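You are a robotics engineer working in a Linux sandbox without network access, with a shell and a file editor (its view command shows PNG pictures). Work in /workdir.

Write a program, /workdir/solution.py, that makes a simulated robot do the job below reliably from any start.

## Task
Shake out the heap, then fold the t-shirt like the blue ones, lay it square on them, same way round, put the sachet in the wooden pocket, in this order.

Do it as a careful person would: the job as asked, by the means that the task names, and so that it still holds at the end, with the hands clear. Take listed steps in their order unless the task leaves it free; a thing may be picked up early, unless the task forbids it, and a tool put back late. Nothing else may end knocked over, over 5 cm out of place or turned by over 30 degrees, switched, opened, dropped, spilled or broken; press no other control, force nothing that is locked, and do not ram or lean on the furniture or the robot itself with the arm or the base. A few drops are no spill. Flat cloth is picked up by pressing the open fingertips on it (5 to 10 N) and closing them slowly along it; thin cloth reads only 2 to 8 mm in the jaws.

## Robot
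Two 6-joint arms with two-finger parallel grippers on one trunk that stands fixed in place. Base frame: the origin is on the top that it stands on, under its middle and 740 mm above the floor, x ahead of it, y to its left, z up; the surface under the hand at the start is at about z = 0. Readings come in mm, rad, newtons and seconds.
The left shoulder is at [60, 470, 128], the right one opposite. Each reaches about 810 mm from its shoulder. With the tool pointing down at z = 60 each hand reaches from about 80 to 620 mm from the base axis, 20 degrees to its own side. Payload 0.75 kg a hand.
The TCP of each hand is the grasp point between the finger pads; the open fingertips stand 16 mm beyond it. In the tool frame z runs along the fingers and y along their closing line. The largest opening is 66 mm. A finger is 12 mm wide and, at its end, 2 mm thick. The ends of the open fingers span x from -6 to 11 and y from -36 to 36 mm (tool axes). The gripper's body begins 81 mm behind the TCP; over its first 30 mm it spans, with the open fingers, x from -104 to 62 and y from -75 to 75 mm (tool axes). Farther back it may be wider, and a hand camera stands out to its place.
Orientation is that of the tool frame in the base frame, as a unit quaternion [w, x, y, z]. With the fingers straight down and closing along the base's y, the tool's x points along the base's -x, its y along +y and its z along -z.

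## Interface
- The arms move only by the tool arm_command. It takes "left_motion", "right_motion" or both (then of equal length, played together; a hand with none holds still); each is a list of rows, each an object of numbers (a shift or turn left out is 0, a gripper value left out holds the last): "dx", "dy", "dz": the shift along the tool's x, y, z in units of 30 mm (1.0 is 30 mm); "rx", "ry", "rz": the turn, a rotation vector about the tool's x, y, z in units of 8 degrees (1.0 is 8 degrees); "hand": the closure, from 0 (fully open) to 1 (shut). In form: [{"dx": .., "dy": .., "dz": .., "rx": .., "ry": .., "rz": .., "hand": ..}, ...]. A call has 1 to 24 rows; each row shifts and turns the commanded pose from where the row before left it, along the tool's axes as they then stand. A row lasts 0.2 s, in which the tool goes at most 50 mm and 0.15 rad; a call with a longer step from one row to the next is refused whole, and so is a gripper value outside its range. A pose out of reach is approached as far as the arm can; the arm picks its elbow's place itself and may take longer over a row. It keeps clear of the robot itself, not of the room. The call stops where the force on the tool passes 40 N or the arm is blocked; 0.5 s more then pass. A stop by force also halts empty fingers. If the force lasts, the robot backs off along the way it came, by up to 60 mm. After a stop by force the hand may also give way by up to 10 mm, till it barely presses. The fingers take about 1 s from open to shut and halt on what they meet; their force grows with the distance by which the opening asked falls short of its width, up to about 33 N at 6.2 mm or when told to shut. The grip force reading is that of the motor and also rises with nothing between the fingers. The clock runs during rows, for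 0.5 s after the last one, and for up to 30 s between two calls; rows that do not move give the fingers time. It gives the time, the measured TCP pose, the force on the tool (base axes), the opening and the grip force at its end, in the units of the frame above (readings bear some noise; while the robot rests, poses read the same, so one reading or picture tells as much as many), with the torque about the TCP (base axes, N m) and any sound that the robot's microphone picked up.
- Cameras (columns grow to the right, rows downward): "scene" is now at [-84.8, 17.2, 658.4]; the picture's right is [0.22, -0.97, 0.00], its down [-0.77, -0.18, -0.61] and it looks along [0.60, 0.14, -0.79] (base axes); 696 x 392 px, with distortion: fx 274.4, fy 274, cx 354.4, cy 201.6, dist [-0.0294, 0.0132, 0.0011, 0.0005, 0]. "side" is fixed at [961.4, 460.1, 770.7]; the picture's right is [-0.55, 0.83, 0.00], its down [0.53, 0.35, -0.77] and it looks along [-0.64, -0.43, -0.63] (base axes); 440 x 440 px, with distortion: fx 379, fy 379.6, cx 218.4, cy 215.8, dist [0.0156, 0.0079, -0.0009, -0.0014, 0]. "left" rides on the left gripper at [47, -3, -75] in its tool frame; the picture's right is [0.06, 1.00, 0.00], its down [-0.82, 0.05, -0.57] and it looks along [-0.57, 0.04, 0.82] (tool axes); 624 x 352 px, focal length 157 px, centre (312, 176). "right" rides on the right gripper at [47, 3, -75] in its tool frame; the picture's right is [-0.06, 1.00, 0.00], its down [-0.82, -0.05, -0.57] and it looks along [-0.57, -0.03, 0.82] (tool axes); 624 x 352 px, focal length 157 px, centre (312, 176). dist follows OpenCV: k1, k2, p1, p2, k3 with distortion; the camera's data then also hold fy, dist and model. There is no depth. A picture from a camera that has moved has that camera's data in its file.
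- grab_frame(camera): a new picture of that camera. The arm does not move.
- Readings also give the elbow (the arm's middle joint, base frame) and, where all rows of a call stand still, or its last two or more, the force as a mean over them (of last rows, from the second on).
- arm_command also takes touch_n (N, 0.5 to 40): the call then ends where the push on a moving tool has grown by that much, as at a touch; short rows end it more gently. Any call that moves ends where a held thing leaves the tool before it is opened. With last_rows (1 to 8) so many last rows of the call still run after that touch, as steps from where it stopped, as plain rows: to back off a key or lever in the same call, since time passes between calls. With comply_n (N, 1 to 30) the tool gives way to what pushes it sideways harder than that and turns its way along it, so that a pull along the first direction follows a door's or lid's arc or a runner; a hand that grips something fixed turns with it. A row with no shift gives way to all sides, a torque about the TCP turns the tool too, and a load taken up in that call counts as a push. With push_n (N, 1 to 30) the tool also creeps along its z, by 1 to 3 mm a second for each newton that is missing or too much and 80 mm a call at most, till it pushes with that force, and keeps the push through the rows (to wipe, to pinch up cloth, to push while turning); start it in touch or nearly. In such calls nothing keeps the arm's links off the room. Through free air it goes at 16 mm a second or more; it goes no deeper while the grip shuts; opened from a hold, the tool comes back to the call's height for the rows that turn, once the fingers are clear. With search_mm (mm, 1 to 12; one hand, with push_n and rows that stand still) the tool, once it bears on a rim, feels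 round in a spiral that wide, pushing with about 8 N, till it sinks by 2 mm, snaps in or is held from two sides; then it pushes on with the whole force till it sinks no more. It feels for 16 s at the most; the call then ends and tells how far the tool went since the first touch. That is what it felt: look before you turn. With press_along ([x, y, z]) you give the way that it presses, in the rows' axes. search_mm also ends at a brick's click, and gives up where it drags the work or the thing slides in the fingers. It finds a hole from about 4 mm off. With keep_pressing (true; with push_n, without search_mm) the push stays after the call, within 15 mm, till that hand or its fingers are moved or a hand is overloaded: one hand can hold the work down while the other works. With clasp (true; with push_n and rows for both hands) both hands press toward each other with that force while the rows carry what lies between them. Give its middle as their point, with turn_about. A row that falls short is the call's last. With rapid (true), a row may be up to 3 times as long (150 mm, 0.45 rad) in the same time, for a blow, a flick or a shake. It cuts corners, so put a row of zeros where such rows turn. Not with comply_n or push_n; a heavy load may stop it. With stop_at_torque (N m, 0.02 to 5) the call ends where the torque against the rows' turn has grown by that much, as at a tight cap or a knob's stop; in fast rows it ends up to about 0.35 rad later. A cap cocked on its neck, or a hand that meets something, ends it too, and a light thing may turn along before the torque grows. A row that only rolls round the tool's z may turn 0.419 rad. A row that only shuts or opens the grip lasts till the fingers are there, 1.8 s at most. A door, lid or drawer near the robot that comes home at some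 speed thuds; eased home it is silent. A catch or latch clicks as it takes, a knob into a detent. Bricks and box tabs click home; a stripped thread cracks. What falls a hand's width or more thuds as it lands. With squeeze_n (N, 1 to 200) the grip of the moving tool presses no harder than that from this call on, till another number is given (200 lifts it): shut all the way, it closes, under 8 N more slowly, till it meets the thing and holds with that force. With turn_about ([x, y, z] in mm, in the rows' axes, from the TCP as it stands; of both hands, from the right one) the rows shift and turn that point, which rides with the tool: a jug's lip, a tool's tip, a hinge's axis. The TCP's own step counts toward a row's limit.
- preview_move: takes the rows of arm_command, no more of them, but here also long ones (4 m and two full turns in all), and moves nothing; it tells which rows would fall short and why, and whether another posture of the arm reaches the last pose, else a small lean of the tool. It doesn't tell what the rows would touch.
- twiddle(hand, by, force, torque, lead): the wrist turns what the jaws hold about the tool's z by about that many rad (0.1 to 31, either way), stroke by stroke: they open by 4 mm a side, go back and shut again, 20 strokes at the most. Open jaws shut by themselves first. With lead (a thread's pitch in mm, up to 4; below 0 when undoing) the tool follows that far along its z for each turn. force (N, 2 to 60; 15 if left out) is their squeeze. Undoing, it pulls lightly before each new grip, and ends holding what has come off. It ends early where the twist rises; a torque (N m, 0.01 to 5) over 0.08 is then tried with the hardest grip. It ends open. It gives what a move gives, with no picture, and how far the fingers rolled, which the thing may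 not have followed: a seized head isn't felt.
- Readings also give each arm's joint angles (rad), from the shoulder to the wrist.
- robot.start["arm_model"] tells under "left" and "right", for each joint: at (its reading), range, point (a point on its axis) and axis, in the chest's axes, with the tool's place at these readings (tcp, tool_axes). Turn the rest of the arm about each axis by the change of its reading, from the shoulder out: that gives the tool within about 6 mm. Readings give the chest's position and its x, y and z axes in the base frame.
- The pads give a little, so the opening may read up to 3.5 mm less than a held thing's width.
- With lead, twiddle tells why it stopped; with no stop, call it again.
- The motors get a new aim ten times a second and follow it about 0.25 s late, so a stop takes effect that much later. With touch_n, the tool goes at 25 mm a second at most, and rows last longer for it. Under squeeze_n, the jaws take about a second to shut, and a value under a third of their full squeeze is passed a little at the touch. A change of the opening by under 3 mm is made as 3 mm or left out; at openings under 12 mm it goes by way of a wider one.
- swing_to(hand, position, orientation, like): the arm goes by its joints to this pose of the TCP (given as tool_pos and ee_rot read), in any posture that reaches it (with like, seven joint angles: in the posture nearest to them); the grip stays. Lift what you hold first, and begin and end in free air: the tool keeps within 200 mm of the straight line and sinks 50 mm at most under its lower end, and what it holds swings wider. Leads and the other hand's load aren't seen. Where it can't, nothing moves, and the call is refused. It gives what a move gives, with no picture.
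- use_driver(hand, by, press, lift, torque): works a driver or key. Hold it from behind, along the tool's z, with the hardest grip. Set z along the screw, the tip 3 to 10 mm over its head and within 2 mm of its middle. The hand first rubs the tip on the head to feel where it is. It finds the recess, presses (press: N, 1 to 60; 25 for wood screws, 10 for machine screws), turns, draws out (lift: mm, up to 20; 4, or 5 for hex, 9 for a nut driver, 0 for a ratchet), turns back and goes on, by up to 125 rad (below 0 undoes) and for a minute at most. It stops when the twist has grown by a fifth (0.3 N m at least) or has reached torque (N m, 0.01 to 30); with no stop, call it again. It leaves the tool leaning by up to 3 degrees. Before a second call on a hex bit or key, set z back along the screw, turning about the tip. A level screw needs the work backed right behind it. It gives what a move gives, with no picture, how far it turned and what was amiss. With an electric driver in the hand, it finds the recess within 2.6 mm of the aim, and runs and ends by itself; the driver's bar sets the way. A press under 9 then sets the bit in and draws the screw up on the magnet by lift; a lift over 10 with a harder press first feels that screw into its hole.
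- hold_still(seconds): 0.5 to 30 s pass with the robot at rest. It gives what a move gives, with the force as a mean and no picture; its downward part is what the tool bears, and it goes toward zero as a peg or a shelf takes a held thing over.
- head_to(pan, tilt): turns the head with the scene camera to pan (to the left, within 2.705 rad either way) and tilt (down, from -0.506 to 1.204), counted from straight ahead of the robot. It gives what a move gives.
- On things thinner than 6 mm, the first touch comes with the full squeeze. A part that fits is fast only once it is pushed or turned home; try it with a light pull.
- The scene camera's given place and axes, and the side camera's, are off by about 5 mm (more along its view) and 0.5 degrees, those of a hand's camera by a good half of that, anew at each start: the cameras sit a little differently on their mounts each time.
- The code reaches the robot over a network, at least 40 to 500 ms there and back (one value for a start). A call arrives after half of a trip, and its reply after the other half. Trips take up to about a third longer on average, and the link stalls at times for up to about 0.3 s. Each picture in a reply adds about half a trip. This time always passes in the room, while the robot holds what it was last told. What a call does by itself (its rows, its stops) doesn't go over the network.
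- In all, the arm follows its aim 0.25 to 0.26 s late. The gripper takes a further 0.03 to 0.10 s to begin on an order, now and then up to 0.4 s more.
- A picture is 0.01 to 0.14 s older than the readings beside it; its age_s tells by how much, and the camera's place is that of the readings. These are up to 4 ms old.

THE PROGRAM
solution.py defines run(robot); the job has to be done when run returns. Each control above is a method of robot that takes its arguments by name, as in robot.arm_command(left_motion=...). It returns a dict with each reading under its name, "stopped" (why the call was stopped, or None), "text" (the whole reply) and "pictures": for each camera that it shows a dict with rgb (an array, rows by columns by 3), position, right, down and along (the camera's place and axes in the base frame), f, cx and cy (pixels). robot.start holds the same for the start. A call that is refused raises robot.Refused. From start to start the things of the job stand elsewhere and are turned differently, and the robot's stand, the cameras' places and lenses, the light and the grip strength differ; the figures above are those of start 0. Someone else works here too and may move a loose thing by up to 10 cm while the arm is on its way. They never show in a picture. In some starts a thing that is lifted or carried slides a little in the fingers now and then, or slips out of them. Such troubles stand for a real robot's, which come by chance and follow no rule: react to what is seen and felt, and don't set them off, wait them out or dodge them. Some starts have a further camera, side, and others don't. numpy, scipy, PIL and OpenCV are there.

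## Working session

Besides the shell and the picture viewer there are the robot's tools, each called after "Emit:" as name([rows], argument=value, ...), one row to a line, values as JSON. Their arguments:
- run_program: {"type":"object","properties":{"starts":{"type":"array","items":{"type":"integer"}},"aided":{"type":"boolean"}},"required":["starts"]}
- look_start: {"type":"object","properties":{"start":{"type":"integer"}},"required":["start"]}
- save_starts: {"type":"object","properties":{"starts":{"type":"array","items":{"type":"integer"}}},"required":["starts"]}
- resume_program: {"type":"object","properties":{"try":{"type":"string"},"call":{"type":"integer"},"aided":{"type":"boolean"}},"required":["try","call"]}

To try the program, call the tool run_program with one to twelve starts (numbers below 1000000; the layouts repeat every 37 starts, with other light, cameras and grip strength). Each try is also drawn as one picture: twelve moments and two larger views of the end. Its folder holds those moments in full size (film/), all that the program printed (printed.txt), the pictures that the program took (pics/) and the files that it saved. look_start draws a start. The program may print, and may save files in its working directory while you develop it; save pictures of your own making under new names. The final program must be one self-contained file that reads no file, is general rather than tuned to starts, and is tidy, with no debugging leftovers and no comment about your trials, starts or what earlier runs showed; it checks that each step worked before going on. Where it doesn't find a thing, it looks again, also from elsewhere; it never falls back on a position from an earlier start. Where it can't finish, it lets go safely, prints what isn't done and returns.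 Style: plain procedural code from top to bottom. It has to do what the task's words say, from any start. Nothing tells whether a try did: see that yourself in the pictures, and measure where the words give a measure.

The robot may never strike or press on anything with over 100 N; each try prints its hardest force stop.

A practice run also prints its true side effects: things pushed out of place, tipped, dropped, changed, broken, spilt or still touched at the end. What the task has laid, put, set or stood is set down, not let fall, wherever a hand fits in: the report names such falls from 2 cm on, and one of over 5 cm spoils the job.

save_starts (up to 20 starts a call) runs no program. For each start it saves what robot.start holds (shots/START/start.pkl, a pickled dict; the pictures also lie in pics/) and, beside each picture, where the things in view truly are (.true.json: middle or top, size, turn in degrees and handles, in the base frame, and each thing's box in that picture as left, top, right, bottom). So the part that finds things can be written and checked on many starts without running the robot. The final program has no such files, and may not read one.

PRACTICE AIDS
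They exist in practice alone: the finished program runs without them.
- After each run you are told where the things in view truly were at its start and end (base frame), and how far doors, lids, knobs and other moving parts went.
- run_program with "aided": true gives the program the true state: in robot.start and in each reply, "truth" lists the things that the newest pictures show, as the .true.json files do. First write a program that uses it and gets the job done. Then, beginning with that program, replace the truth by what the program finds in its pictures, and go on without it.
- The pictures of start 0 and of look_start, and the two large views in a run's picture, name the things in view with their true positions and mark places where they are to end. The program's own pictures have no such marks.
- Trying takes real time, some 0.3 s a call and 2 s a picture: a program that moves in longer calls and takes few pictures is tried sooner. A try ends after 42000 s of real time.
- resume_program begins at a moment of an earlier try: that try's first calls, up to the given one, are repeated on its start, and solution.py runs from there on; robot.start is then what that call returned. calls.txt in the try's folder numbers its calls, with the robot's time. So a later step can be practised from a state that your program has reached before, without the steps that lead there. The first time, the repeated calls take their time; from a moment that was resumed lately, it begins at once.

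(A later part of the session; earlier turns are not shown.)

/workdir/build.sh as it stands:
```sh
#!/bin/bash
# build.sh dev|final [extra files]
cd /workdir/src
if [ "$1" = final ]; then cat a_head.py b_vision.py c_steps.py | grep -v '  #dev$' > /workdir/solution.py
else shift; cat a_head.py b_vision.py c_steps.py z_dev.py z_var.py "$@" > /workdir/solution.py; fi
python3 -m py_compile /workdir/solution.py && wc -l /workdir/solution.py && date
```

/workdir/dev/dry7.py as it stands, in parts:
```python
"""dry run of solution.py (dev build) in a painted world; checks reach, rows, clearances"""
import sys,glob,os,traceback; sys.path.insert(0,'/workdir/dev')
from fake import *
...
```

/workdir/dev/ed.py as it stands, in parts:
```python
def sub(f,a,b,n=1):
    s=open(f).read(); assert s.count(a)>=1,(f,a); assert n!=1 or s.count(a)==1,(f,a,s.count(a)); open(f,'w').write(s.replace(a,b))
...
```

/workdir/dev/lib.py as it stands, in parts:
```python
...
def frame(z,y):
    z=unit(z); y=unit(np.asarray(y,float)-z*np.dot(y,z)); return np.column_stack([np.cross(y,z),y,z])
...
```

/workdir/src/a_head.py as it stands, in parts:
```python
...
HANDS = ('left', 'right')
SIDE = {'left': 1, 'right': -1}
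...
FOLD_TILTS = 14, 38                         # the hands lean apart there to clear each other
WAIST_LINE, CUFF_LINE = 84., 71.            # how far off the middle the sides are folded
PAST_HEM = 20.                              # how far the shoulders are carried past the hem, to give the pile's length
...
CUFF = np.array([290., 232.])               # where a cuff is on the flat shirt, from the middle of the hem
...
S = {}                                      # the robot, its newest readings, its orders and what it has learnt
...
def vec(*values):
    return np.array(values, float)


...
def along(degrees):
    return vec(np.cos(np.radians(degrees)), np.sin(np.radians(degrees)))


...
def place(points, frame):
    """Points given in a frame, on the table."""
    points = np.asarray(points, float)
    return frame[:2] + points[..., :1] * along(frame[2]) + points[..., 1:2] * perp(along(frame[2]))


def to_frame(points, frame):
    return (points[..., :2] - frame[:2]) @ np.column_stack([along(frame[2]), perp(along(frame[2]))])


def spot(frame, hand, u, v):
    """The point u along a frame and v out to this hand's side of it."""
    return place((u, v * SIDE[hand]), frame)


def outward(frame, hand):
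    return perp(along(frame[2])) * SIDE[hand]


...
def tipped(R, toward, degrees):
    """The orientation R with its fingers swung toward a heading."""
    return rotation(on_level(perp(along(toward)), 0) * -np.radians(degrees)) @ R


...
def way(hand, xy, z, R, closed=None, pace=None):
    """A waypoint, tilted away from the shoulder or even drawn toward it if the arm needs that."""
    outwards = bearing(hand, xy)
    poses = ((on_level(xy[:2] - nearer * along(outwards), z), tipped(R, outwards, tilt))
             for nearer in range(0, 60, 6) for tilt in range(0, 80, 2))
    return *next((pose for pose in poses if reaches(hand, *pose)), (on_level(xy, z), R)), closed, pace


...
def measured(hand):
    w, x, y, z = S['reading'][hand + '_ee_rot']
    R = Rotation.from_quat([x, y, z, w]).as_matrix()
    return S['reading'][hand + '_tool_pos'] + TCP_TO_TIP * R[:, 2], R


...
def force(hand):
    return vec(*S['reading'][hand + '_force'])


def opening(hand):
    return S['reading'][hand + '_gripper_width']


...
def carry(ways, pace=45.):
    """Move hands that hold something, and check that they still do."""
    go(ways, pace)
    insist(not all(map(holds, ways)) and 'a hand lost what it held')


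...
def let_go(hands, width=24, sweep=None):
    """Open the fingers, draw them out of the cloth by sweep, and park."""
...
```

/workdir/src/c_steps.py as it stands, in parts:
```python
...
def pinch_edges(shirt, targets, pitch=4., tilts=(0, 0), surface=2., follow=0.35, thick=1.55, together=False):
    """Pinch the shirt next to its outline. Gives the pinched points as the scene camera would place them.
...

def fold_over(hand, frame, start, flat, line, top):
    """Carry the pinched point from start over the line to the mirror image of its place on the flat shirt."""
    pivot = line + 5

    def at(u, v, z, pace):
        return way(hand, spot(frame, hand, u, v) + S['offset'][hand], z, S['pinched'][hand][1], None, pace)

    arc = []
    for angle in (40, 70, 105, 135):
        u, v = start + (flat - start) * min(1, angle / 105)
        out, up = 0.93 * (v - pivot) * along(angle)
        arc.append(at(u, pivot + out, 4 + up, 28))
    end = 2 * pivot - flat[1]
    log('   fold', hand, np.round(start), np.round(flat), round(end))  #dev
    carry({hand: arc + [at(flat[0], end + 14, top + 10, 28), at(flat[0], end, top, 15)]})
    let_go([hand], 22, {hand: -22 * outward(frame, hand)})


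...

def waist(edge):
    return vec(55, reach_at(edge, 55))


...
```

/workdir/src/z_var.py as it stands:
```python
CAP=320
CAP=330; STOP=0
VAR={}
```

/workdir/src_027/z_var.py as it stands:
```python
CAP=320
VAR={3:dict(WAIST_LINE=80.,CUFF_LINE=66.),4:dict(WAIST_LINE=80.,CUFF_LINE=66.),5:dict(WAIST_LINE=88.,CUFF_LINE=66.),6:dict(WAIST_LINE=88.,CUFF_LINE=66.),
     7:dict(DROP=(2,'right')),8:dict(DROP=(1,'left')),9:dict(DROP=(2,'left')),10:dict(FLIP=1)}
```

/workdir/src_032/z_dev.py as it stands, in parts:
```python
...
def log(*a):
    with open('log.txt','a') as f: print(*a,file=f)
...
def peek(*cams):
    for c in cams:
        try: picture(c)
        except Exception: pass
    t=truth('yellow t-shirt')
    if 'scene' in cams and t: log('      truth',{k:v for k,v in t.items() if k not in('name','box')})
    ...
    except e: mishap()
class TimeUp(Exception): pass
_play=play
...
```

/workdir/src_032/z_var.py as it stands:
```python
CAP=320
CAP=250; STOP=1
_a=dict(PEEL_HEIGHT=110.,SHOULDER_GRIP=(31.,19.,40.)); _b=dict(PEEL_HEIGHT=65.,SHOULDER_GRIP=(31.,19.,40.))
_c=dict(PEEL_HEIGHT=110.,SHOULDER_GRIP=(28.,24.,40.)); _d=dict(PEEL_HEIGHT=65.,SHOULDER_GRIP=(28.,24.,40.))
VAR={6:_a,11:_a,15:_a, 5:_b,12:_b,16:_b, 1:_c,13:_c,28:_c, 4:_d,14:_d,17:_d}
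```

```bash
cd /workdir/runs; for s in 129 130 133; do echo "# $s"; grep -E "sachet \[|MISHAP" 035_start$s/log.txt | cut -c1-120; done; grep -B1 -A22 "== .* sides waist" 035_start133/log.txt | grep -v truth | cut -c1-160 | head -70; K=flat,waist,strip,mid,packet S=1.1 W=1900 python3 ../dev/st2.py 035_start133 035_start178 032_start139
```

```text
# 129
== 174.6 sachet [ 512. -351.  130.] in pocket frame 241 -722
   sachet [ 512. -351.  130.] by hand [ 521. -366.  122.]
   MISHAP RuntimeError: the fingers have missed the sachet
== 188.0 sachet [ 456. -277.  129.] in pocket frame 175 -656
   sachet [ 456. -277.  129.] by hand [ 463. -289.  123.]
== 207.3 sachet [268.  17. 178.] in pocket frame -48 -387
   sachet [268.  17. 178.] by hand [271.  10.  -1.]
== 230.7 sachet [370. 388.  76.] in pocket frame 8 -6
# 130
== 189.1 sachet [ 469. -418.   52.] in pocket frame 312 -742
   sachet [ 469. -418.   52.] by hand [ 471. -424.   54.]
== 208.7 sachet [265.  31.   1.] in pocket frame 33 -336
   sachet [265.  31.   1.] by hand [260.  22.  -2.]
   MISHAP RuntimeError: the fingers have missed the sachet
== 221.7 sachet [214.  61. 182.] in pocket frame -22 -316
   sachet [214.  61. 182.] by hand [210.  50. 180.]
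== 245.6 sachet [308. 365.  73.] in pocket frame 12 0
# 133
== 186.3 sachet [ 445. -367.   58.] in pocket frame 42 -745
   sachet [ 445. -367.   58.] by hand [ 458. -361.   61.]
   MISHAP RuntimeError: the fingers have missed the sachet
== 199.2 sachet [ 379. -316.   53.] in pocket frame -15 -685
   sachet [ 379. -316.   53.] by hand [ 391. -309.   54.]
== 217.9 sachet [254.  18. 182.] in pocket frame -87 -336
   sachet [254.  18. 182.] by hand [267.  13.   7.]
== 240.2 sachet [308. 368. 116.] in pocket frame 17 2
== 62.9 sides waist {'left': array([ 55., 152.]), 'right': array([ 55., 151.])}
   match left [14. -8.] miss 0.037
   edge left -2.0 rely 1.0
   match right [16.  8.] miss 0.023
   edge right -2.0 rely 1.0
   lag {'left': array([ 3. , -0.2,  4.7]), 'right': array([5.4, 0.5, 8.6])} F {'left': np.float64(1.5), 'right': np.float64(2.3)}
[down] t=68.1
    l tip=[194.4  93.2   1.7] err=[ 1.1 -3.1  6.5] F=[0.4, -1.5, 1.9] w=24.3 g=0.1
    r tip=[ 221.6 -178.9    3.1] err=[ 6.3  3.7 10.3] F=[0.9, -1.0, 14.5] w=23.5 g=0.1
[down] t=68.9
    l tip=[194.5  92.7  -1.1] err=[ 1.3 -3.6  9.6] F=[-2.0, 3.6, 14.7] w=24.7 g=1.3
[pinch] t=71.7
    l tip=[196.8  81.9  -0.6] err=[ 2.7 -2.7 11. ] F=[-1.6, 7.1, 11.6] w=2.2 g=33.5
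    r tip=[ 219.8 -171.5    3.5] err=[ 5.4  0.4 11.6] F=[-0.4, -7.2, 15.2] w=2.7 g=5.6
   fold left [ 55. 134.] [ 55. 134.] 44
   fold right [ 55. 133.] [ 55. 133.] 45
== 84.2 sides waist {'left': array([55., 86.]), 'right': array([55., 83.])}
== 84.2 sides cuff {'left': array([274., 218.]), 'right': array([314., 190.])}
   match left [14. -4.] miss 0.033
   edge left -1.0 rely 1.0
   match right [18.  8.] miss 0.014
   edge right 2.0 rely 1.0
   lag {'left': array([ 2.6, -0.2,  2.2]), 'right': array([ 2.2, -0.8,  4.5])} F {'left': np.float64(1.4), 'right': np.float64(2.1)}
[down] t=89.0
    l tip=[409.1 179.3   1.8] err=[ 3.3 -2.9  5.1] F=[2.2, -0.5, 2.4] w=27.0 g=0.1
    r tip=[ 486.6 -201.1    5.1] err=[ 5.1  1.3 11.5] F=[1.5, 0.1, 5.3] w=27.4 g=0.0
[down] t=89.8
    l tip=[4.089e+02 1.789e+02 1.000e-01] err=[ 3.1 -3.4 11. ] F=[-2.5, 1.6, 18.9] w=27.5 g=1.1
    r tip=[ 488.2 -199.5    4. ] err=[ 6.6  2.9 17.2] F=[1.4, -0.6, 17.0] w=27.2 g=0.0
[pinch] t=91.8
    l tip=[4.105e+02 1.681e+02 4.000e-01] err=[ 3.7 -0.8 11.8] F=[-3.9, 5.3, 10.4] w=1.9 g=28.2
    r tip=[ 486.8 -189.3    4.7] err=[ 6.3 -1.1 18.8] F=[-6.6, -6.4, 15.3] w=3.6 g=32.7
   fold left [274. 199.] [288. 211.] -59
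   fold right [314. 174.] [306. 188.] -36
== 112.8 sides cuff {'left': array([307.,  93.]), 'right': array([235.,  68.])}
== 112.8 strip [335.7 -23.2   8.6] [-207.  225.] [(20, 88, 68), (60, 86, 79), (100, 85, 84), (140, 80, 88), (180, 81, 87), (220, 79, 82), (260, 77, 77), (300, 7
```

View /workdir/view/m.png

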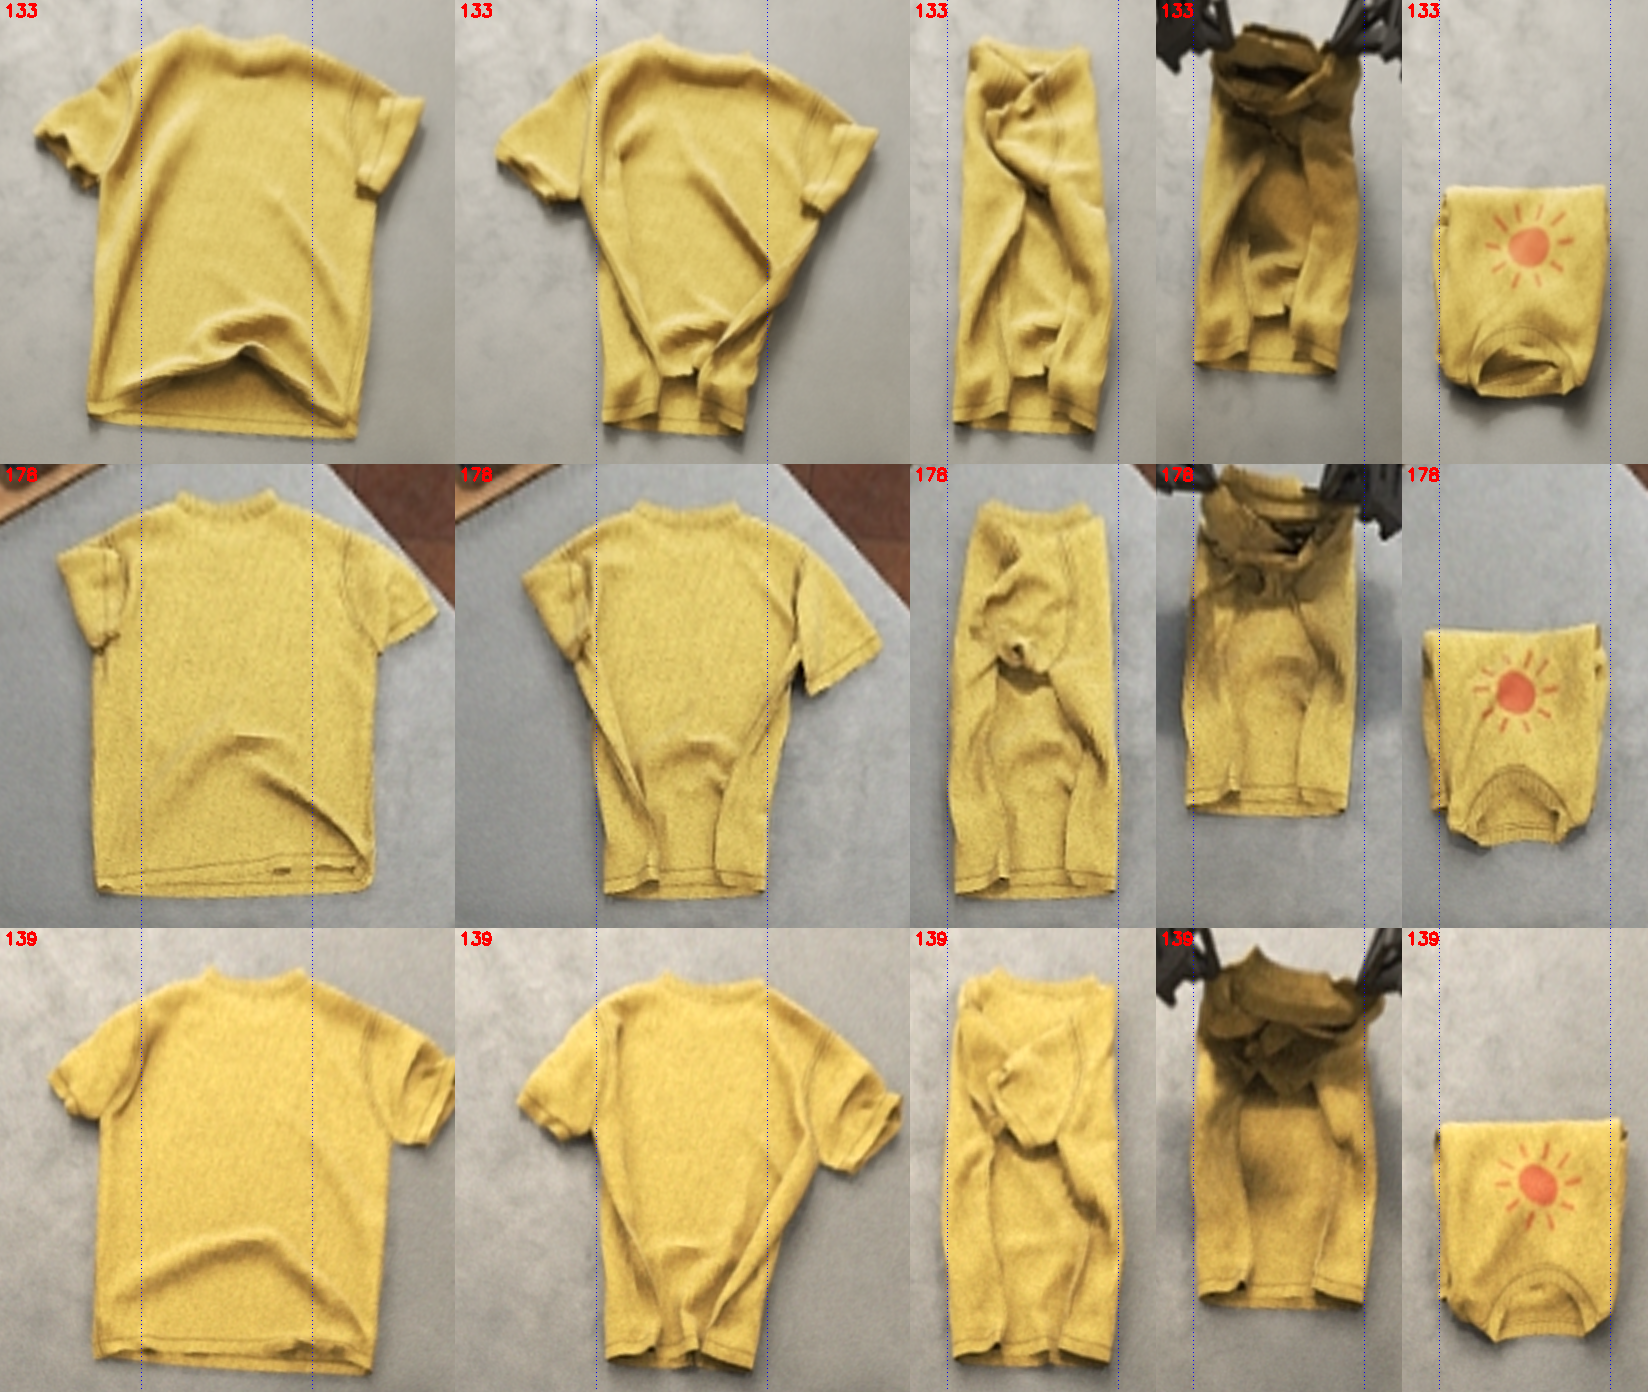

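```bash
cd /workdir/runs; for r in 025_* 027_* 032_* 035_*; do python3 - $r <<'E'
import sys,re
r=sys.argv[1]; L=open(r+'/log.txt').read() if __import__('os').path.exists(r+'/log.txt') else ''
so=re.findall(r'shake out (\[.*\]) hem ([\w.]+) area ([\d.]+)',L); fr=re.findall(r'frame \[([^\]]*)\] width (\d+) cover ([\d.]+)',L)
op=re.findall(r'right right (\[.*\])',L); sp=re.findall(r'hem span (\d+) of (\d+)',L); te=re.findall(r'tension (.*)',L)
if so: print(r[:3],r[9:],so[-1][0].replace("'",'').replace('None, ',''),so[-1][2],[f[1] for f in fr if float(f[2])>.9],sp,[t[:4] for t in te],op)
E
done
```

```text
027 112 [put down, spread, hem, spread] 87372.0 ['317', '303'] [('130', '153'), ('109', '150')] ['-2.4', '-2.5'] []
027 113 [spread, hem] 139468.0 ['312'] [('140', '151')] ['-1.1'] ['[  8.  -1.  -4. -12.   7.   2.]']
027 114 [spread, hem] 139616.0 ['308'] [('141', '151')] ['-0.8'] ['[16. -2.  8. -3. 22. -1.]']
027 115 [put down, spread, hem, hem] 107092.0 ['313'] [('136', '150'), ('95', '123'), ('107', '123')] ['-2.1', '-2.7', '-2.4'] []
027 116 [spread, spread, mishap, mishap, spread, spread, mishap, mishap, spread, mishap, mishap] 100960.0 ['309'] [('124', '139')] ['-2.4'] []
027 117 [spread, hem] 144280.0 ['310'] [('142', '152')] ['-1.5'] ['[14.  8. 12. -0.  6.  5.]']
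027 118 [spread, put down, spread, spread, hem] 140040.0 ['314'] [('146', '151'), ('150', '153')] ['0.35'] ['[13.  3.  1.  4. 27. -4.]']
027 119 [put down, nearer, spread, spread, hem] 139456.0 ['317'] [('139', '153')] ['-1.6'] ['[ 5.  7.  7. -4. 20. -2.]']
027 120 [spread, put down, spread, hem, crosswise, spread, spread, spread, spread, hem, crosswise] 88148.0 ['324', '316'] [('133', '151'), ('144', '158'), ('145', '155'), ('137', '156'), ('148', '155')] ['-2.4', '-2.2'] []
027 121 [spread, hem, crosswise, hem, crosswise, hem, spread, spread, spread, hem] 143748.0 ['311', '291', '313'] [('151', '150'), ('154', '147'), ('129', '153'), ('143', '139'), ('126', '148'), ('148', '155')] ['0.14', '-1.7', '-2.0', '-0.8'] []
027 139 [mishap, nearer, spread, hem] 137548.0 ['314'] [('142', '152')] ['-2.7'] ['[20.  1. 27.  5. 29. 10.]']
027 141 [spread, hem] 142532.0 ['317'] [('137', '154')] ['-2.5'] ['[ 5.  5. 27.  5. 24.  1.]']
032 1005 [spread, hem] 141940.0 ['312'] [('146', '152')] ['-2.9'] ['[ 6. -0. 10. -3. 13.  8.]']
032 112 [spread, spread] 89720.0 ['316'] [('128', '153')] ['-1.8'] []
032 115 [spread, hem] 146392.0 ['313'] [('136', '151')] ['-2.0'] ['[  6.  -7.   8.  -5.  26. -12.]']
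032 116 [put down, spread, spread, hem] 148336.0 ['317'] [('136', '153')] ['-1.7'] []
032 122 [spread, hem] 146348.0 ['318'] [('143', '155')] ['-1.2'] ['[ 14.   9.   2.  -8.  11. -10.]']
032 123 [spread, hem] 151996.0 ['322'] [('146', '153')] ['-1.0'] ['[12. -3. 12. -1. 11. -2.]']
032 124 [spread, hem] 148072.0 ['317'] [('134', '154')] ['-2.5'] ['[16. -1. 16.  2. 20. -1.]']
032 125 [spread, hem] 144296.0 ['317'] [('133', '151')] ['-2.7'] ['[10. -7.  6.  4. 23. -8.]']
032 126 [spread, hem] 148896.0 ['322'] [('148', '155')] ['-1.3'] ['[ 9.  4.  4. -6. 21. -2.]']
032 127 [spread, hem] 142928.0 ['316'] [('138', '151')] ['-2.5'] ['[ 8. -0.  7. -7. 22. -3.]']
032 128 [spread, hem] 138160.0 ['315'] [('136', '151')] ['-2.1'] ['[ 9. -3. 10. -1. 25.  7.]']
032 139 [nearer, mishap, put down, spread, hem] 145564.0 ['317'] [('140', '149')] ['-2.7'] []
035 129 [spread, hem] 134416.0 ['306'] [('139', '149')] ['-1.4'] ['[10. -4. 21.  2. 36. 11.]']
035 130 [spread, hem] 141104.0 ['315'] [('141', '152')] ['-1.3'] ['[17. -1.  2. -9.  7. -5.]']
035 131 [spread, hem] 145184.0 ['321'] [('149', '151')] ['-0.6'] ['[17.  6. 16. 10. 22.  2.]']
035 132 [spread, hem] 144736.0 ['318'] [('146', '151')] ['-1.3'] ['[14. -3. 24. 12. 22.  7.]']
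035 133 [spread, hem] 137432.0 ['304'] [('133', '154')] ['-1.4'] ['[ 14.  -1.  24. -11.   2.   7.]']
035 134 [spread, hem] 144456.0 ['322'] [('145', '155')] ['-1.6'] ['[21.  2.  8.  4. 25. -7.]']
035 135 [spread, hem] 148516.0 ['320'] [('142', '153')] ['-1.4'] ['[17.  1. 16. -4.  5.  6.]']
035 136 [spread, hem] 151284.0 ['320'] [('141', '151')] ['-1.7'] ['[13.  3.  3. -0. 14. -5.]']
035 137 [spread, hem] 147236.0 ['319'] [('143', '153')] ['-1.9'] ['[16. -3. 11. -3.  9. -4.]']
035 138 [spread, hem] 145652.0 ['322'] [('136', '153')] ['-1.4'] ['[13.  7. 10.  8. 27. -5.]']
035 140 [spread, hem] 142448.0 ['316'] [('142', '154')] ['-1.8'] ['[17.  9.  3.  3. 19. -7.]']
035 178 [spread, hem] 140444.0 ['311'] [('137', '153')] ['-1.7'] ['[ 5. -5. 25.  4. 21. 16.]']
```

```bash
cd /workdir; cp -r src src_035; cat dev/ed.py; cat > /tmp/e.py <<'E'
import sys; sys.path.insert(0,'/workdir/dev')
from ed import *
sub(A,"WAIST_LINE, CUFF_LINE = 84., 71.","WAIST_LINE, CUFF_LINE = 82., 67.")
s=open(C).read()
i=s.index('def fold_over('); j=s.index('def waist(')
s=s[:i]+'''def held_at(hand, frame, u, v, z, pace=None):
    """A waypoint for the pinched point of the shirt."""
    return way(hand, spot(frame, hand, u, v) + S['offset'][hand], z, S['pinched'][hand][1], None, pace)


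def fold_over(hand, frame, u, v, line, top):
    """Carry the pinched point from its place on the flat shirt over the line to the mirror image of that place."""
    pivot = line + 5
    arc = [(pivot, 4) + 0.93 * (v - pivot) * along(angle) for angle in (40, 70, 105, 135)]
    end = 2 * pivot - v
    log('   fold', hand, np.round(S['start'][hand]), np.round([u, v]), round(end))  #dev
    carry({hand: [held_at(hand, frame, u, *p, 28) for p in arc + [(end + 14, top + 10)]]
           + [held_at(hand, frame, u, end, top, 15)]})
    let_go([hand], 22, {hand: -22 * outward(frame, hand)})


def slack(edge):
    """How far a point of the outline lies from its place on the flat shirt; a sleeve may be pleated or turned in."""
    if edge[0] < 200:
        return vec(0, 0)
    return 0.75 * (CUFF - edge) if edge[0] < CUFF[0] + 10 else vec(-8, 14)


def fold_edges(shirt, frame, edges, bite, line, tops):
    """Pinch the sides at edges, draw them out flat, and fold first the left and then the right one over the line."""
    pinched = pinch_edges(shirt, {hand: (spot(frame, hand, u, v - bite), outward(frame, hand), along(frame[2]),
                                         [(outward(frame, hand), bite)]) for hand, (u, v) in edges.items()})
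    flat = {hand: to_frame(p, frame) * (1, SIDE[hand]) + slack(edges[hand]) for hand, p in pinched.items()}
    S['start'] = {hand: to_frame(p, frame) * (1, SIDE[hand]) for hand, p in pinched.items()}  #dev
    carry({hand: [held_at(hand, frame, u, v, 10)] for hand, (u, v) in flat.items()}, 14)
    if line == CUFF_LINE: probe(frame, flat)  #dev
    if len(edges) == 2:
        u, v = flat['right']
        p, R = held_at('right', frame, u, v - 0.04 * (v - line), 0.25 * (v - line))[:2]
        carry({'right': [way('right', p, p[2] + 3, tipped(R, frame[2] + 90, 25))]}, 28)
    for hand, top in zip(HANDS, tops):
        if hand in edges:
            fold_over(hand, frame, *flat[hand], line, top)


'''+s[j:]
open(C,'w').write(s)
s=open(Z).read()
s=s.replace("class TimeUp","""PROBE=0
def probe(frame,flat):
    def say(k): log('   probe',k,'F',[round(-force(h)[:2]@outward(frame,h),1) for h in flat],'at',[round((to_frame(measured(h)[0][:2]-S['offset'][h],frame)*(1,SIDE[h]))[1]) for h in flat],'w',[opening(h) for h in flat])
    say(0); peek('scene')
    if PROBE:
        for k in (6,12,18,0):
            carry({hand: [held_at(hand, frame, u, v+k, 10)] for hand, (u, v) in flat.items()}, 14); say(k)
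            if k==18: peek('scene')
class TimeUp""")
open(Z,'w').write(s)
E
python3 /tmp/e.py; printf 'CAP=330; STOP=1\nVAR={L%%37:dict(PROBE=1) for L in (130,133,135,137,140)}\n' > src/z_var.py; ./build.sh dev; K=unreach,STOP,MISHAP,Trace,probe python3 dev/dry7.py 18 22 30 9 2>&1 | tail -30
```

```text
def sub(f,a,b,n=1):
    s=open(f).read(); assert s.count(a)>=1,(f,a); assert n!=1 or s.count(a)==1,(f,a,s.count(a)); open(f,'w').write(s.replace(a,b))
def between(f,a,b,new):
    s=open(f).read(); i=s.index(a); j=s.index(b,i); open(f,'w').write(s[:i]+new+s[j:])
A,B,C,Z='/workdir/src/a_head.py','/workdir/src/b_vision.py','/workdir/src/c_steps.py','/workdir/src/z_dev.py'
1625 /workdir/solution.py
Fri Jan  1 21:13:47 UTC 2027
== 18 t=165 ['lay_on_pile:165'] {'pile': (13, 'lift_by_fold', 132), 'table': (23, 'spread_heap', 8), 'pole': (41, 'fold_shoulders', 111), 'hands': (93, None, 0), 'hands:fold_edges': (62, 62), 'hands:fold_shoulders': (14, 101), 'hands:lift_by_fold': (27, 127), 'hands:lead_fold': (39, 133)}
       probe 0 F [np.float64(0.0), np.float64(0.0)] at [220, 220] w [5.0, 5.0]
== 22 t=169 ['lay_on_pile:168'] {'pile': (13, 'lift_by_fold', 135), 'table': (29, 'lift_by_fold', 135), 'pole': (39, 'fold_shoulders', 114), 'hands': (83, None, 0), 'hands:fold_edges': (63, 61), 'hands:fold_shoulders': (13, 105), 'hands:lift_by_fold': (28, 130), 'hands:lead_fold': (40, 136)}
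       probe 0 F [np.float64(0.0), np.float64(0.0)] at [220, 216] w [5.0, 5.0]
       probe 6 F [np.float64(0.0), np.float64(0.0)] at [226, 222] w [5.0, 5.0]
       probe 12 F [np.float64(0.0), np.float64(0.0)] at [232, 228] w [5.0, 5.0]
       probe 18 F [np.float64(0.0), np.float64(0.0)] at [238, 234] w [5.0, 5.0]
       probe 0 F [np.float64(0.0), np.float64(0.0)] at [220, 216] w [5.0, 5.0]
== 30 t=185 ['lay_on_pile:185'] {'pile': (16, 'lift_by_fold', 150), 'table': (27, 'lift_by_fold', 120), 'pole': (28, 'fold_shoulders', 110), 'hands': (110, 'spread_heap', 11), 'hands:fold_edges': (47, 84), 'hands:fold_shoulders': (10, 101), 'hands:lift_by_fold': (27, 115), 'hands:lead_fold': (38, 153)}
       probe 0 F [np.float64(0.0), np.float64(0.0)] at [220, 221] w [5.0, 5.0]
== 9 t=165 ['lay_on_pile:165'] {'pile': (13, 'lift_by_fold', 132), 'table': (16, 'spread_heap', 9), 'pole': (45, 'fold_shoulders', 111), 'hands': (107, 'spread_heap', 12), 'hands:fold_edges': (63, 62), 'hands:fold_shoulders': (9, 102), 'hands:lift_by_fold': (27, 127), 'hands:lead_fold': (39, 133)}
       probe 0 F [np.float64(0.0), np.float64(0.0)] at [218, 220] w [5.0, 5.0]
```

Emit:
run_program(starts=[129,130,131,132,133,134,135,136,137,138,140,178], aided=true)

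```text
start 129: the program ran to its end; ended at 180 s after 123 calls; force stops 0; side effects: linen board was pushed out of place; picture: runs/036_start129/film.png
truly, at the start (base frame, mm): yellow t-shirt middle [448.0, 146.0, 32.0], its own corners (two of the hem, then the upper outer ends) [[527.0, 152.0, 1.0], [455.0, 142.0, 1.0], [397.0, 243.0, 1.0], [504.0, 70.0, 1.0]], the middle of its top edge [364.0, 167.0, 5.0], 21% lying open; sachet middle [521.0, -369.0, 11.0], turned -62.0 degrees; wooden pocket top [377.0, 396.0, 8.0], turned 85.0 degrees; linen board middle [506.0, 386.0, 13.0], turned 85.0 degrees; folded blue t-shirt middle [554.0, 380.0, 39.0], turned 86.0 degrees; folded blue t-shirt middle [552.0, 388.0, 18.0], turned 85.0 degrees
truly, at the end (base frame, mm): yellow t-shirt middle [368.0, 188.0, 63.0], its own corners (two of the hem, then the upper outer ends) [[280.0, 161.0, 61.0], [304.0, 239.0, 60.0], [326.0, 140.0, 76.0], [337.0, 194.0, 54.0]], the middle of its top edge [250.0, 202.0, 51.0], 29% lying open; sachet middle [521.0, -369.0, 11.0], turned -62.0 degrees; wooden pocket top [187.0, 223.0, 8.0], turned 80.0 degrees; linen board middle [314.0, 200.0, 13.0], turned 80.0 degrees; folded blue t-shirt middle [361.0, 189.0, 39.0], turned 81.0 degrees; folded blue t-shirt middle [361.0, 201.0, 18.0], turned 79.0 degrees

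start 130: the program ran to its end; ended at 178 s after 111 calls; force stops 0; side effects: linen board was pushed out of place; picture: runs/036_start130/film.png
truly, at the start (base frame, mm): yellow t-shirt middle [435.0, 59.0, 32.0], its own corners (two of the hem, then the upper outer ends) [[513.0, 51.0, 1.0], [441.0, 55.0, 1.0], [402.0, 165.0, 1.0], [476.0, -26.0, 1.0]], the middle of its top edge [356.0, 95.0, 5.0], 21% lying open; sachet middle [473.0, -426.0, 11.0], turned -128.0 degrees; wooden pocket top [288.0, 363.0, 8.0], turned 82.0 degrees; folded blue t-shirt middle [463.0, 336.0, 39.0], turned 83.0 degrees; linen board middle [415.0, 345.0, 13.0], turned 82.0 degrees; folded blue t-shirt middle [462.0, 347.0, 18.0], turned 81.0 degrees
truly, at the end (base frame, mm): yellow t-shirt middle [357.0, 231.0, 63.0], its own corners (two of the hem, then the upper outer ends) [[277.0, 232.0, 57.0], [309.0, 297.0, 59.0], [312.0, 194.0, 69.0], [341.0, 251.0, 57.0]], the middle of its top edge [249.0, 286.0, 50.0], 29% lying open; sachet middle [473.0, -426.0, 11.0], turned -128.0 degrees; wooden pocket top [193.0, 308.0, 8.0], turned 67.0 degrees; linen board middle [311.0, 257.0, 13.0], turned 67.0 degrees; folded blue t-shirt middle [356.0, 236.0, 39.0], turned 68.0 degrees; folded blue t-shirt middle [358.0, 238.0, 18.0], turned 67.0 degrees

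start 131: the program ran to its end; ended at 334 s after 182 calls; force stops 0; side effects: tee is still touched; picture: runs/036_start131/film.png
truly, at the start (base frame, mm): yellow t-shirt middle [466.0, 116.0, 32.0], its own corners (two of the hem, then the upper outer ends) [[540.0, 143.0, 1.0], [473.0, 115.0, 1.0], [391.0, 197.0, 1.0], [540.0, 58.0, 1.0]], the middle of its top edge [379.0, 115.0, 5.0], 20% lying open; sachet middle [488.0, -344.0, 11.0], turned 108.0 degrees; wooden pocket top [342.0, 379.0, 8.0], turned 109.0 degrees; linen board middle [464.0, 420.0, 13.0], turned 109.0 degrees; folded blue t-shirt middle [511.0, 433.0, 39.0], turned 109.0 degrees; folded blue t-shirt middle [507.0, 435.0, 18.0], turned 108.0 degrees
truly, at the end (base frame, mm): yellow t-shirt middle [326.0, -36.0, 9.0], its own corners (two of the hem, then the upper outer ends) [[117.0, -73.0, 16.0], [125.0, -26.0, 16.0], [428.0, -71.0, 14.0], [404.0, 25.0, 29.0]], the middle of its top edge [525.0, -50.0, 2.0], 48% lying open; sachet middle [488.0, -344.0, 11.0], turned 108.0 degrees; wooden pocket top [342.0, 379.0, 8.0], turned 109.0 degrees; linen board middle [464.0, 420.0, 13.0], turned 109.0 degrees; folded blue t-shirt middle [511.0, 433.0, 39.0], turned 109.0 degrees; folded blue t-shirt middle [507.0, 435.0, 18.0], turned 108.0 degrees

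start 132: the program ran to its end; ended at 196 s after 124 calls; force stops 0; side effects: linen board was pushed out of place; picture: runs/036_start132/film.png
truly, at the start (base frame, mm): yellow t-shirt middle [336.0, 45.0, 32.0], its own corners (two of the hem, then the upper outer ends) [[415.0, 46.0, 1.0], [342.0, 41.0, 1.0], [290.0, 145.0, 1.0], [387.0, -34.0, 1.0]], the middle of its top edge [253.0, 71.0, 5.0], 21% lying open; sachet middle [361.0, -446.0, 11.0], turned -25.0 degrees; wooden pocket top [212.0, 385.0, 8.0], turned 70.0 degrees; folded blue t-shirt middle [378.0, 323.0, 39.0], turned 71.0 degrees; folded blue t-shirt middle [379.0, 328.0, 18.0], turned 70.0 degrees; linen board middle [333.0, 342.0, 13.0], turned 70.0 degrees
truly, at the end (base frame, mm): yellow t-shirt middle [379.0, 220.0, 62.0], its own corners (two of the hem, then the upper outer ends) [[286.0, 216.0, 54.0], [317.0, 287.0, 58.0], [345.0, 176.0, 72.0], [335.0, 242.0, 56.0]], the middle of its top edge [267.0, 259.0, 51.0], 30% lying open; sachet middle [361.0, -446.0, 11.0], turned -25.0 degrees; wooden pocket top [201.0, 278.0, 8.0], turned 73.0 degrees; linen board middle [324.0, 241.0, 13.0], turned 73.0 degrees; folded blue t-shirt middle [370.0, 224.0, 39.0], turned 74.0 degrees; folded blue t-shirt middle [370.0, 230.0, 18.0], turned 72.0 degrees

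start 133: the program ran to its end; ended at 182 s after 121 calls; force stops 0; side effects: linen board was pushed out of place; picture: runs/036_start133/film.png
truly, at the start (base frame, mm): yellow t-shirt middle [425.0, 73.0, 32.0], its own corners (two of the hem, then the upper outer ends) [[501.0, 95.0, 1.0], [432.0, 71.0, 1.0], [356.0, 159.0, 1.0], [495.0, 10.0, 1.0]], the middle of its top edge [338.0, 77.0, 5.0], 20% lying open; sachet middle [461.0, -371.0, 11.0], turned 63.0 degrees; wooden pocket top [306.0, 363.0, 8.0], turned 101.0 degrees; linen board middle [432.0, 388.0, 13.0], turned 101.0 degrees; folded blue t-shirt middle [480.0, 395.0, 39.0], turned 102.0 degrees; folded blue t-shirt middle [476.0, 394.0, 18.0], turned 101.0 degrees
truly, at the end (base frame, mm): yellow t-shirt middle [369.0, 189.0, 64.0], its own corners (two of the hem, then the upper outer ends) [[289.0, 145.0, 55.0], [295.0, 225.0, 62.0], [347.0, 146.0, 63.0], [327.0, 257.0, 67.0]], the middle of its top edge [257.0, 199.0, 51.0], 25% lying open; sachet middle [461.0, -371.0, 11.0], turned 63.0 degrees; wooden pocket top [193.0, 218.0, 8.0], turned 81.0 degrees; linen board middle [320.0, 197.0, 13.0], turned 81.0 degrees; folded blue t-shirt middle [368.0, 187.0, 39.0], turned 82.0 degrees; folded blue t-shirt middle [367.0, 199.0, 18.0], turned 80.0 degrees

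start 134: the program ran to its end; ended at 184 s after 107 calls; force stops 0; side effects: linen board was pushed out of place; picture: runs/036_start134/film.png
truly, at the start (base frame, mm): yellow t-shirt middle [288.0, 73.0, 32.0], its own corners (two of the hem, then the upper outer ends) [[366.0, 84.0, 1.0], [295.0, 70.0, 1.0], [230.0, 166.0, 1.0], [349.0, 1.0, 1.0]], the middle of its top edge [202.0, 88.0, 5.0], 21% lying open; sachet middle [414.0, -360.0, 11.0], turned -22.0 degrees; wooden pocket top [232.0, 380.0, 8.0], turned 93.0 degrees; folded blue t-shirt middle [410.0, 385.0, 39.0], turned 93.0 degrees; folded blue t-shirt middle [405.0, 388.0, 18.0], turned 92.0 degrees; linen board middle [361.0, 385.0, 13.0], turned 93.0 degrees
truly, at the end (base frame, mm): yellow t-shirt middle [348.0, 202.0, 64.0], its own corners (two of the hem, then the upper outer ends) [[286.0, 210.0, 67.0], [286.0, 259.0, 57.0], [315.0, 144.0, 72.0], [346.0, 204.0, 59.0]], the middle of its top edge [225.0, 233.0, 44.0], 29% lying open; sachet middle [414.0, -360.0, 11.0], turned -22.0 degrees; wooden pocket top [169.0, 251.0, 8.0], turned 78.0 degrees; linen board middle [295.0, 223.0, 13.0], turned 78.0 degrees; folded blue t-shirt middle [342.0, 210.0, 39.0], turned 78.0 degrees; folded blue t-shirt middle [342.0, 220.0, 18.0], turned 77.0 degrees

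start 135: the program ran to its end; ended at 172 s after 113 calls; force stops 0; side effects: linen board was pushed out of place; picture: runs/036_start135/film.png
truly, at the start (base frame, mm): yellow t-shirt middle [260.0, 7.0, 32.0], its own corners (two of the hem, then the upper outer ends) [[339.0, 0.0, 1.0], [266.0, 3.0, 1.0], [225.0, 112.0, 1.0], [303.0, -77.0, 1.0]], the middle of its top edge [180.0, 42.0, 5.0], 21% lying open; sachet middle [381.0, -456.0, 11.0], turned 12.0 degrees; wooden pocket top [213.0, 359.0, 8.0], turned 77.0 degrees; folded blue t-shirt middle [385.0, 318.0, 39.0], turned 78.0 degrees; folded blue t-shirt middle [385.0, 327.0, 18.0], turned 77.0 degrees; linen board middle [339.0, 331.0, 13.0], turned 77.0 degrees
truly, at the end (base frame, mm): yellow t-shirt middle [324.0, 187.0, 63.0], its own corners (two of the hem, then the upper outer ends) [[231.0, 179.0, 58.0], [254.0, 248.0, 56.0], [295.0, 135.0, 83.0], [328.0, 186.0, 55.0]], the middle of its top edge [201.0, 199.0, 44.0], 28% lying open; sachet middle [381.0, -456.0, 11.0], turned 12.0 degrees; wooden pocket top [147.0, 231.0, 8.0], turned 81.0 degrees; folded blue t-shirt middle [322.0, 200.0, 39.0], turned 81.0 degrees; linen board middle [274.0, 210.0, 13.0], turned 81.0 degrees; folded blue t-shirt middle [321.0, 212.0, 18.0], turned 80.0 degrees

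start 136: the program ran to its end; ended at 198 s after 121 calls; force stops 0; side effects: linen board was pushed out of place; picture: runs/036_start136/film.png
truly, at the start (base frame, mm): yellow t-shirt middle [460.0, 151.0, 32.0], its own corners (two of the hem, then the upper outer ends) [[538.0, 164.0, 1.0], [467.0, 148.0, 1.0], [400.0, 243.0, 1.0], [523.0, 80.0, 1.0]], the middle of its top edge [374.0, 164.0, 5.0], 20% lying open; sachet middle [410.0, -287.0, 11.0], turned -138.0 degrees; wooden pocket top [262.0, 443.0, 8.0], turned 91.0 degrees; folded blue t-shirt middle [440.0, 445.0, 39.0], turned 92.0 degrees; linen board middle [391.0, 446.0, 13.0], turned 91.0 degrees; folded blue t-shirt middle [436.0, 448.0, 18.0], turned 91.0 degrees
truly, at the end (base frame, mm): yellow t-shirt middle [336.0, 203.0, 63.0], its own corners (two of the hem, then the upper outer ends) [[276.0, 192.0, 57.0], [276.0, 249.0, 60.0], [288.0, 175.0, 76.0], [313.0, 230.0, 54.0]], the middle of its top edge [215.0, 204.0, 51.0], 29% lying open; sachet middle [410.0, -287.0, 11.0], turned -138.0 degrees; wooden pocket top [155.0, 231.0, 8.0], turned 82.0 degrees; folded blue t-shirt middle [330.0, 204.0, 39.0], turned 83.0 degrees; linen board middle [282.0, 213.0, 13.0], turned 82.0 degrees; folded blue t-shirt middle [329.0, 215.0, 18.0], turned 82.0 degrees

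start 137: the program ran to its end; ended at 183 s after 110 calls; force stops 0; side effects: linen board was pushed out of place; picture: runs/036_start137/film.png
truly, at the start (base frame, mm): yellow t-shirt middle [380.0, -37.0, 32.0], its own corners (two of the hem, then the upper outer ends) [[459.0, -40.0, 1.0], [387.0, -41.0, 1.0], [340.0, 66.0, 1.0], [428.0, -119.0, 1.0]], the middle of its top edge [299.0, -7.0, 5.0], 21% lying open; sachet middle [478.0, -470.0, 11.0], turned 25.0 degrees; wooden pocket top [343.0, 309.0, 8.0], turned 78.0 degrees; folded blue t-shirt middle [515.0, 268.0, 39.0], turned 78.0 degrees; linen board middle [469.0, 281.0, 13.0], turned 78.0 degrees; folded blue t-shirt middle [515.0, 278.0, 18.0], turned 77.0 degrees
truly, at the end (base frame, mm): yellow t-shirt middle [368.0, 180.0, 63.0], its own corners (two of the hem, then the upper outer ends) [[283.0, 163.0, 55.0], [317.0, 230.0, 68.0], [330.0, 137.0, 70.0], [321.0, 222.0, 56.0]], the middle of its top edge [259.0, 190.0, 51.0], 28% lying open; sachet middle [478.0, -470.0, 11.0], turned 25.0 degrees; wooden pocket top [194.0, 211.0, 8.0], turned 80.0 degrees; linen board middle [321.0, 190.0, 13.0], turned 80.0 degrees; folded blue t-shirt middle [369.0, 179.0, 39.0], turned 81.0 degrees; folded blue t-shirt middle [368.0, 191.0, 18.0], turned 80.0 degrees

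start 138: the program ran to its end; ended at 204 s after 135 calls; force stops 1, the hardest at 66 N; side effects: linen board was pushed out of place; picture: runs/036_start138/film.png
truly, at the start (base frame, mm): yellow t-shirt middle [493.0, 126.0, 32.0], its own corners (two of the hem, then the upper outer ends) [[572.0, 134.0, 1.0], [500.0, 122.0, 1.0], [439.0, 222.0, 1.0], [552.0, 51.0, 1.0]], the middle of its top edge [409.0, 144.0, 5.0], 20% lying open; sachet middle [568.0, -315.0, 11.0], turned 67.0 degrees; wooden pocket top [378.0, 421.0, 8.0], turned 104.0 degrees; linen board middle [503.0, 453.0, 13.0], turned 104.0 degrees
truly, at the end (base frame, mm): yellow t-shirt middle [354.0, 220.0, 64.0], its own corners (two of the hem, then the upper outer ends) [[251.0, 204.0, 51.0], [316.0, 289.0, 58.0], [292.0, 223.0, 69.0], [342.0, 233.0, 67.0]], the middle of its top edge [242.0, 256.0, 50.0], 30% lying open; sachet middle [568.0, -315.0, 11.0], turned 67.0 degrees; wooden pocket top [183.0, 281.0, 8.0], turned 72.0 degrees; linen board middle [306.0, 241.0, 13.0], turned 72.0 degrees; folded blue t-shirt middle [351.0, 223.0, 39.0], turned 73.0 degrees; folded blue t-shirt middle [352.0, 229.0, 18.0], turned 71.0 degrees

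start 140: the program ran to its end; ended at 215 s after 122 calls; force stops 0; side effects: linen board was pushed out of place; picture: runs/036_start140/film.png
truly, at the start (base frame, mm): yellow t-shirt middle [393.0, 113.0, 32.0], its own corners (two of the hem, then the upper outer ends) [[467.0, 86.0, 1.0], [397.0, 107.0, 1.0], [386.0, 223.0, 1.0], [413.0, 20.0, 1.0]], the middle of its top edge [324.0, 167.0, 5.0], 21% lying open; sachet middle [474.0, -340.0, 11.0], turned 41.0 degrees; wooden pocket top [315.0, 431.0, 8.0], turned 88.0 degrees; folded blue t-shirt middle [493.0, 423.0, 39.0], turned 89.0 degrees; linen board middle [444.0, 427.0, 13.0], turned 88.0 degrees; folded blue t-shirt middle [491.0, 429.0, 18.0], turned 88.0 degrees
truly, at the end (base frame, mm): yellow t-shirt middle [333.0, 198.0, 64.0], its own corners (two of the hem, then the upper outer ends) [[252.0, 168.0, 59.0], [269.0, 237.0, 54.0], [283.0, 144.0, 70.0], [309.0, 232.0, 59.0]], the middle of its top edge [213.0, 196.0, 50.0], 26% lying open; sachet middle [474.0, -340.0, 11.0], turned 41.0 degrees; wooden pocket top [154.0, 228.0, 8.0], turned 82.0 degrees; folded blue t-shirt middle [330.0, 200.0, 39.0], turned 82.0 degrees; linen board middle [282.0, 209.0, 13.0], turned 82.0 degrees; folded blue t-shirt middle [329.0, 211.0, 18.0], turned 81.0 degrees
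Not done: the t-shirt is on the pile, but its edges are not square with it.

start 178: the program ran to its end; ended at 214 s after 121 calls; force stops 0; side effects: linen board was pushed out of place; picture: runs/036_start178/film.png
truly, at the start (base frame, mm): yellow t-shirt middle [369.0, 153.0, 32.0], its own corners (two of the hem, then the upper outer ends) [[436.0, 110.0, 1.0], [372.0, 146.0, 1.0], [387.0, 262.0, 1.0], [368.0, 59.0, 1.0]], the middle of its top edge [315.0, 221.0, 5.0], 20% lying open; sachet middle [60.0, -237.0, 11.0], turned -68.0 degrees; wooden pocket top [555.0, 432.0, 8.0], turned 34.0 degrees; linen board middle [627.0, 325.0, 13.0], turned 34.0 degrees; folded blue t-shirt middle [652.0, 284.0, 39.0], turned 35.0 degrees; folded blue t-shirt middle [660.0, 291.0, 18.0], turned 33.0 degrees
truly, at the end (base frame, mm): yellow t-shirt middle [466.0, 161.0, 63.0], its own corners (two of the hem, then the upper outer ends) [[362.0, 177.0, 63.0], [454.0, 251.0, 60.0], [439.0, 171.0, 79.0], [423.0, 203.0, 63.0]], the middle of its top edge [373.0, 223.0, 53.0], 29% lying open; sachet middle [60.0, -237.0, 11.0], turned -68.0 degrees; wooden pocket top [326.0, 266.0, 8.0], turned 56.0 degrees; linen board middle [432.0, 194.0, 13.0], turned 56.0 degrees; folded blue t-shirt middle [471.0, 164.0, 39.0], turned 56.0 degrees
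```

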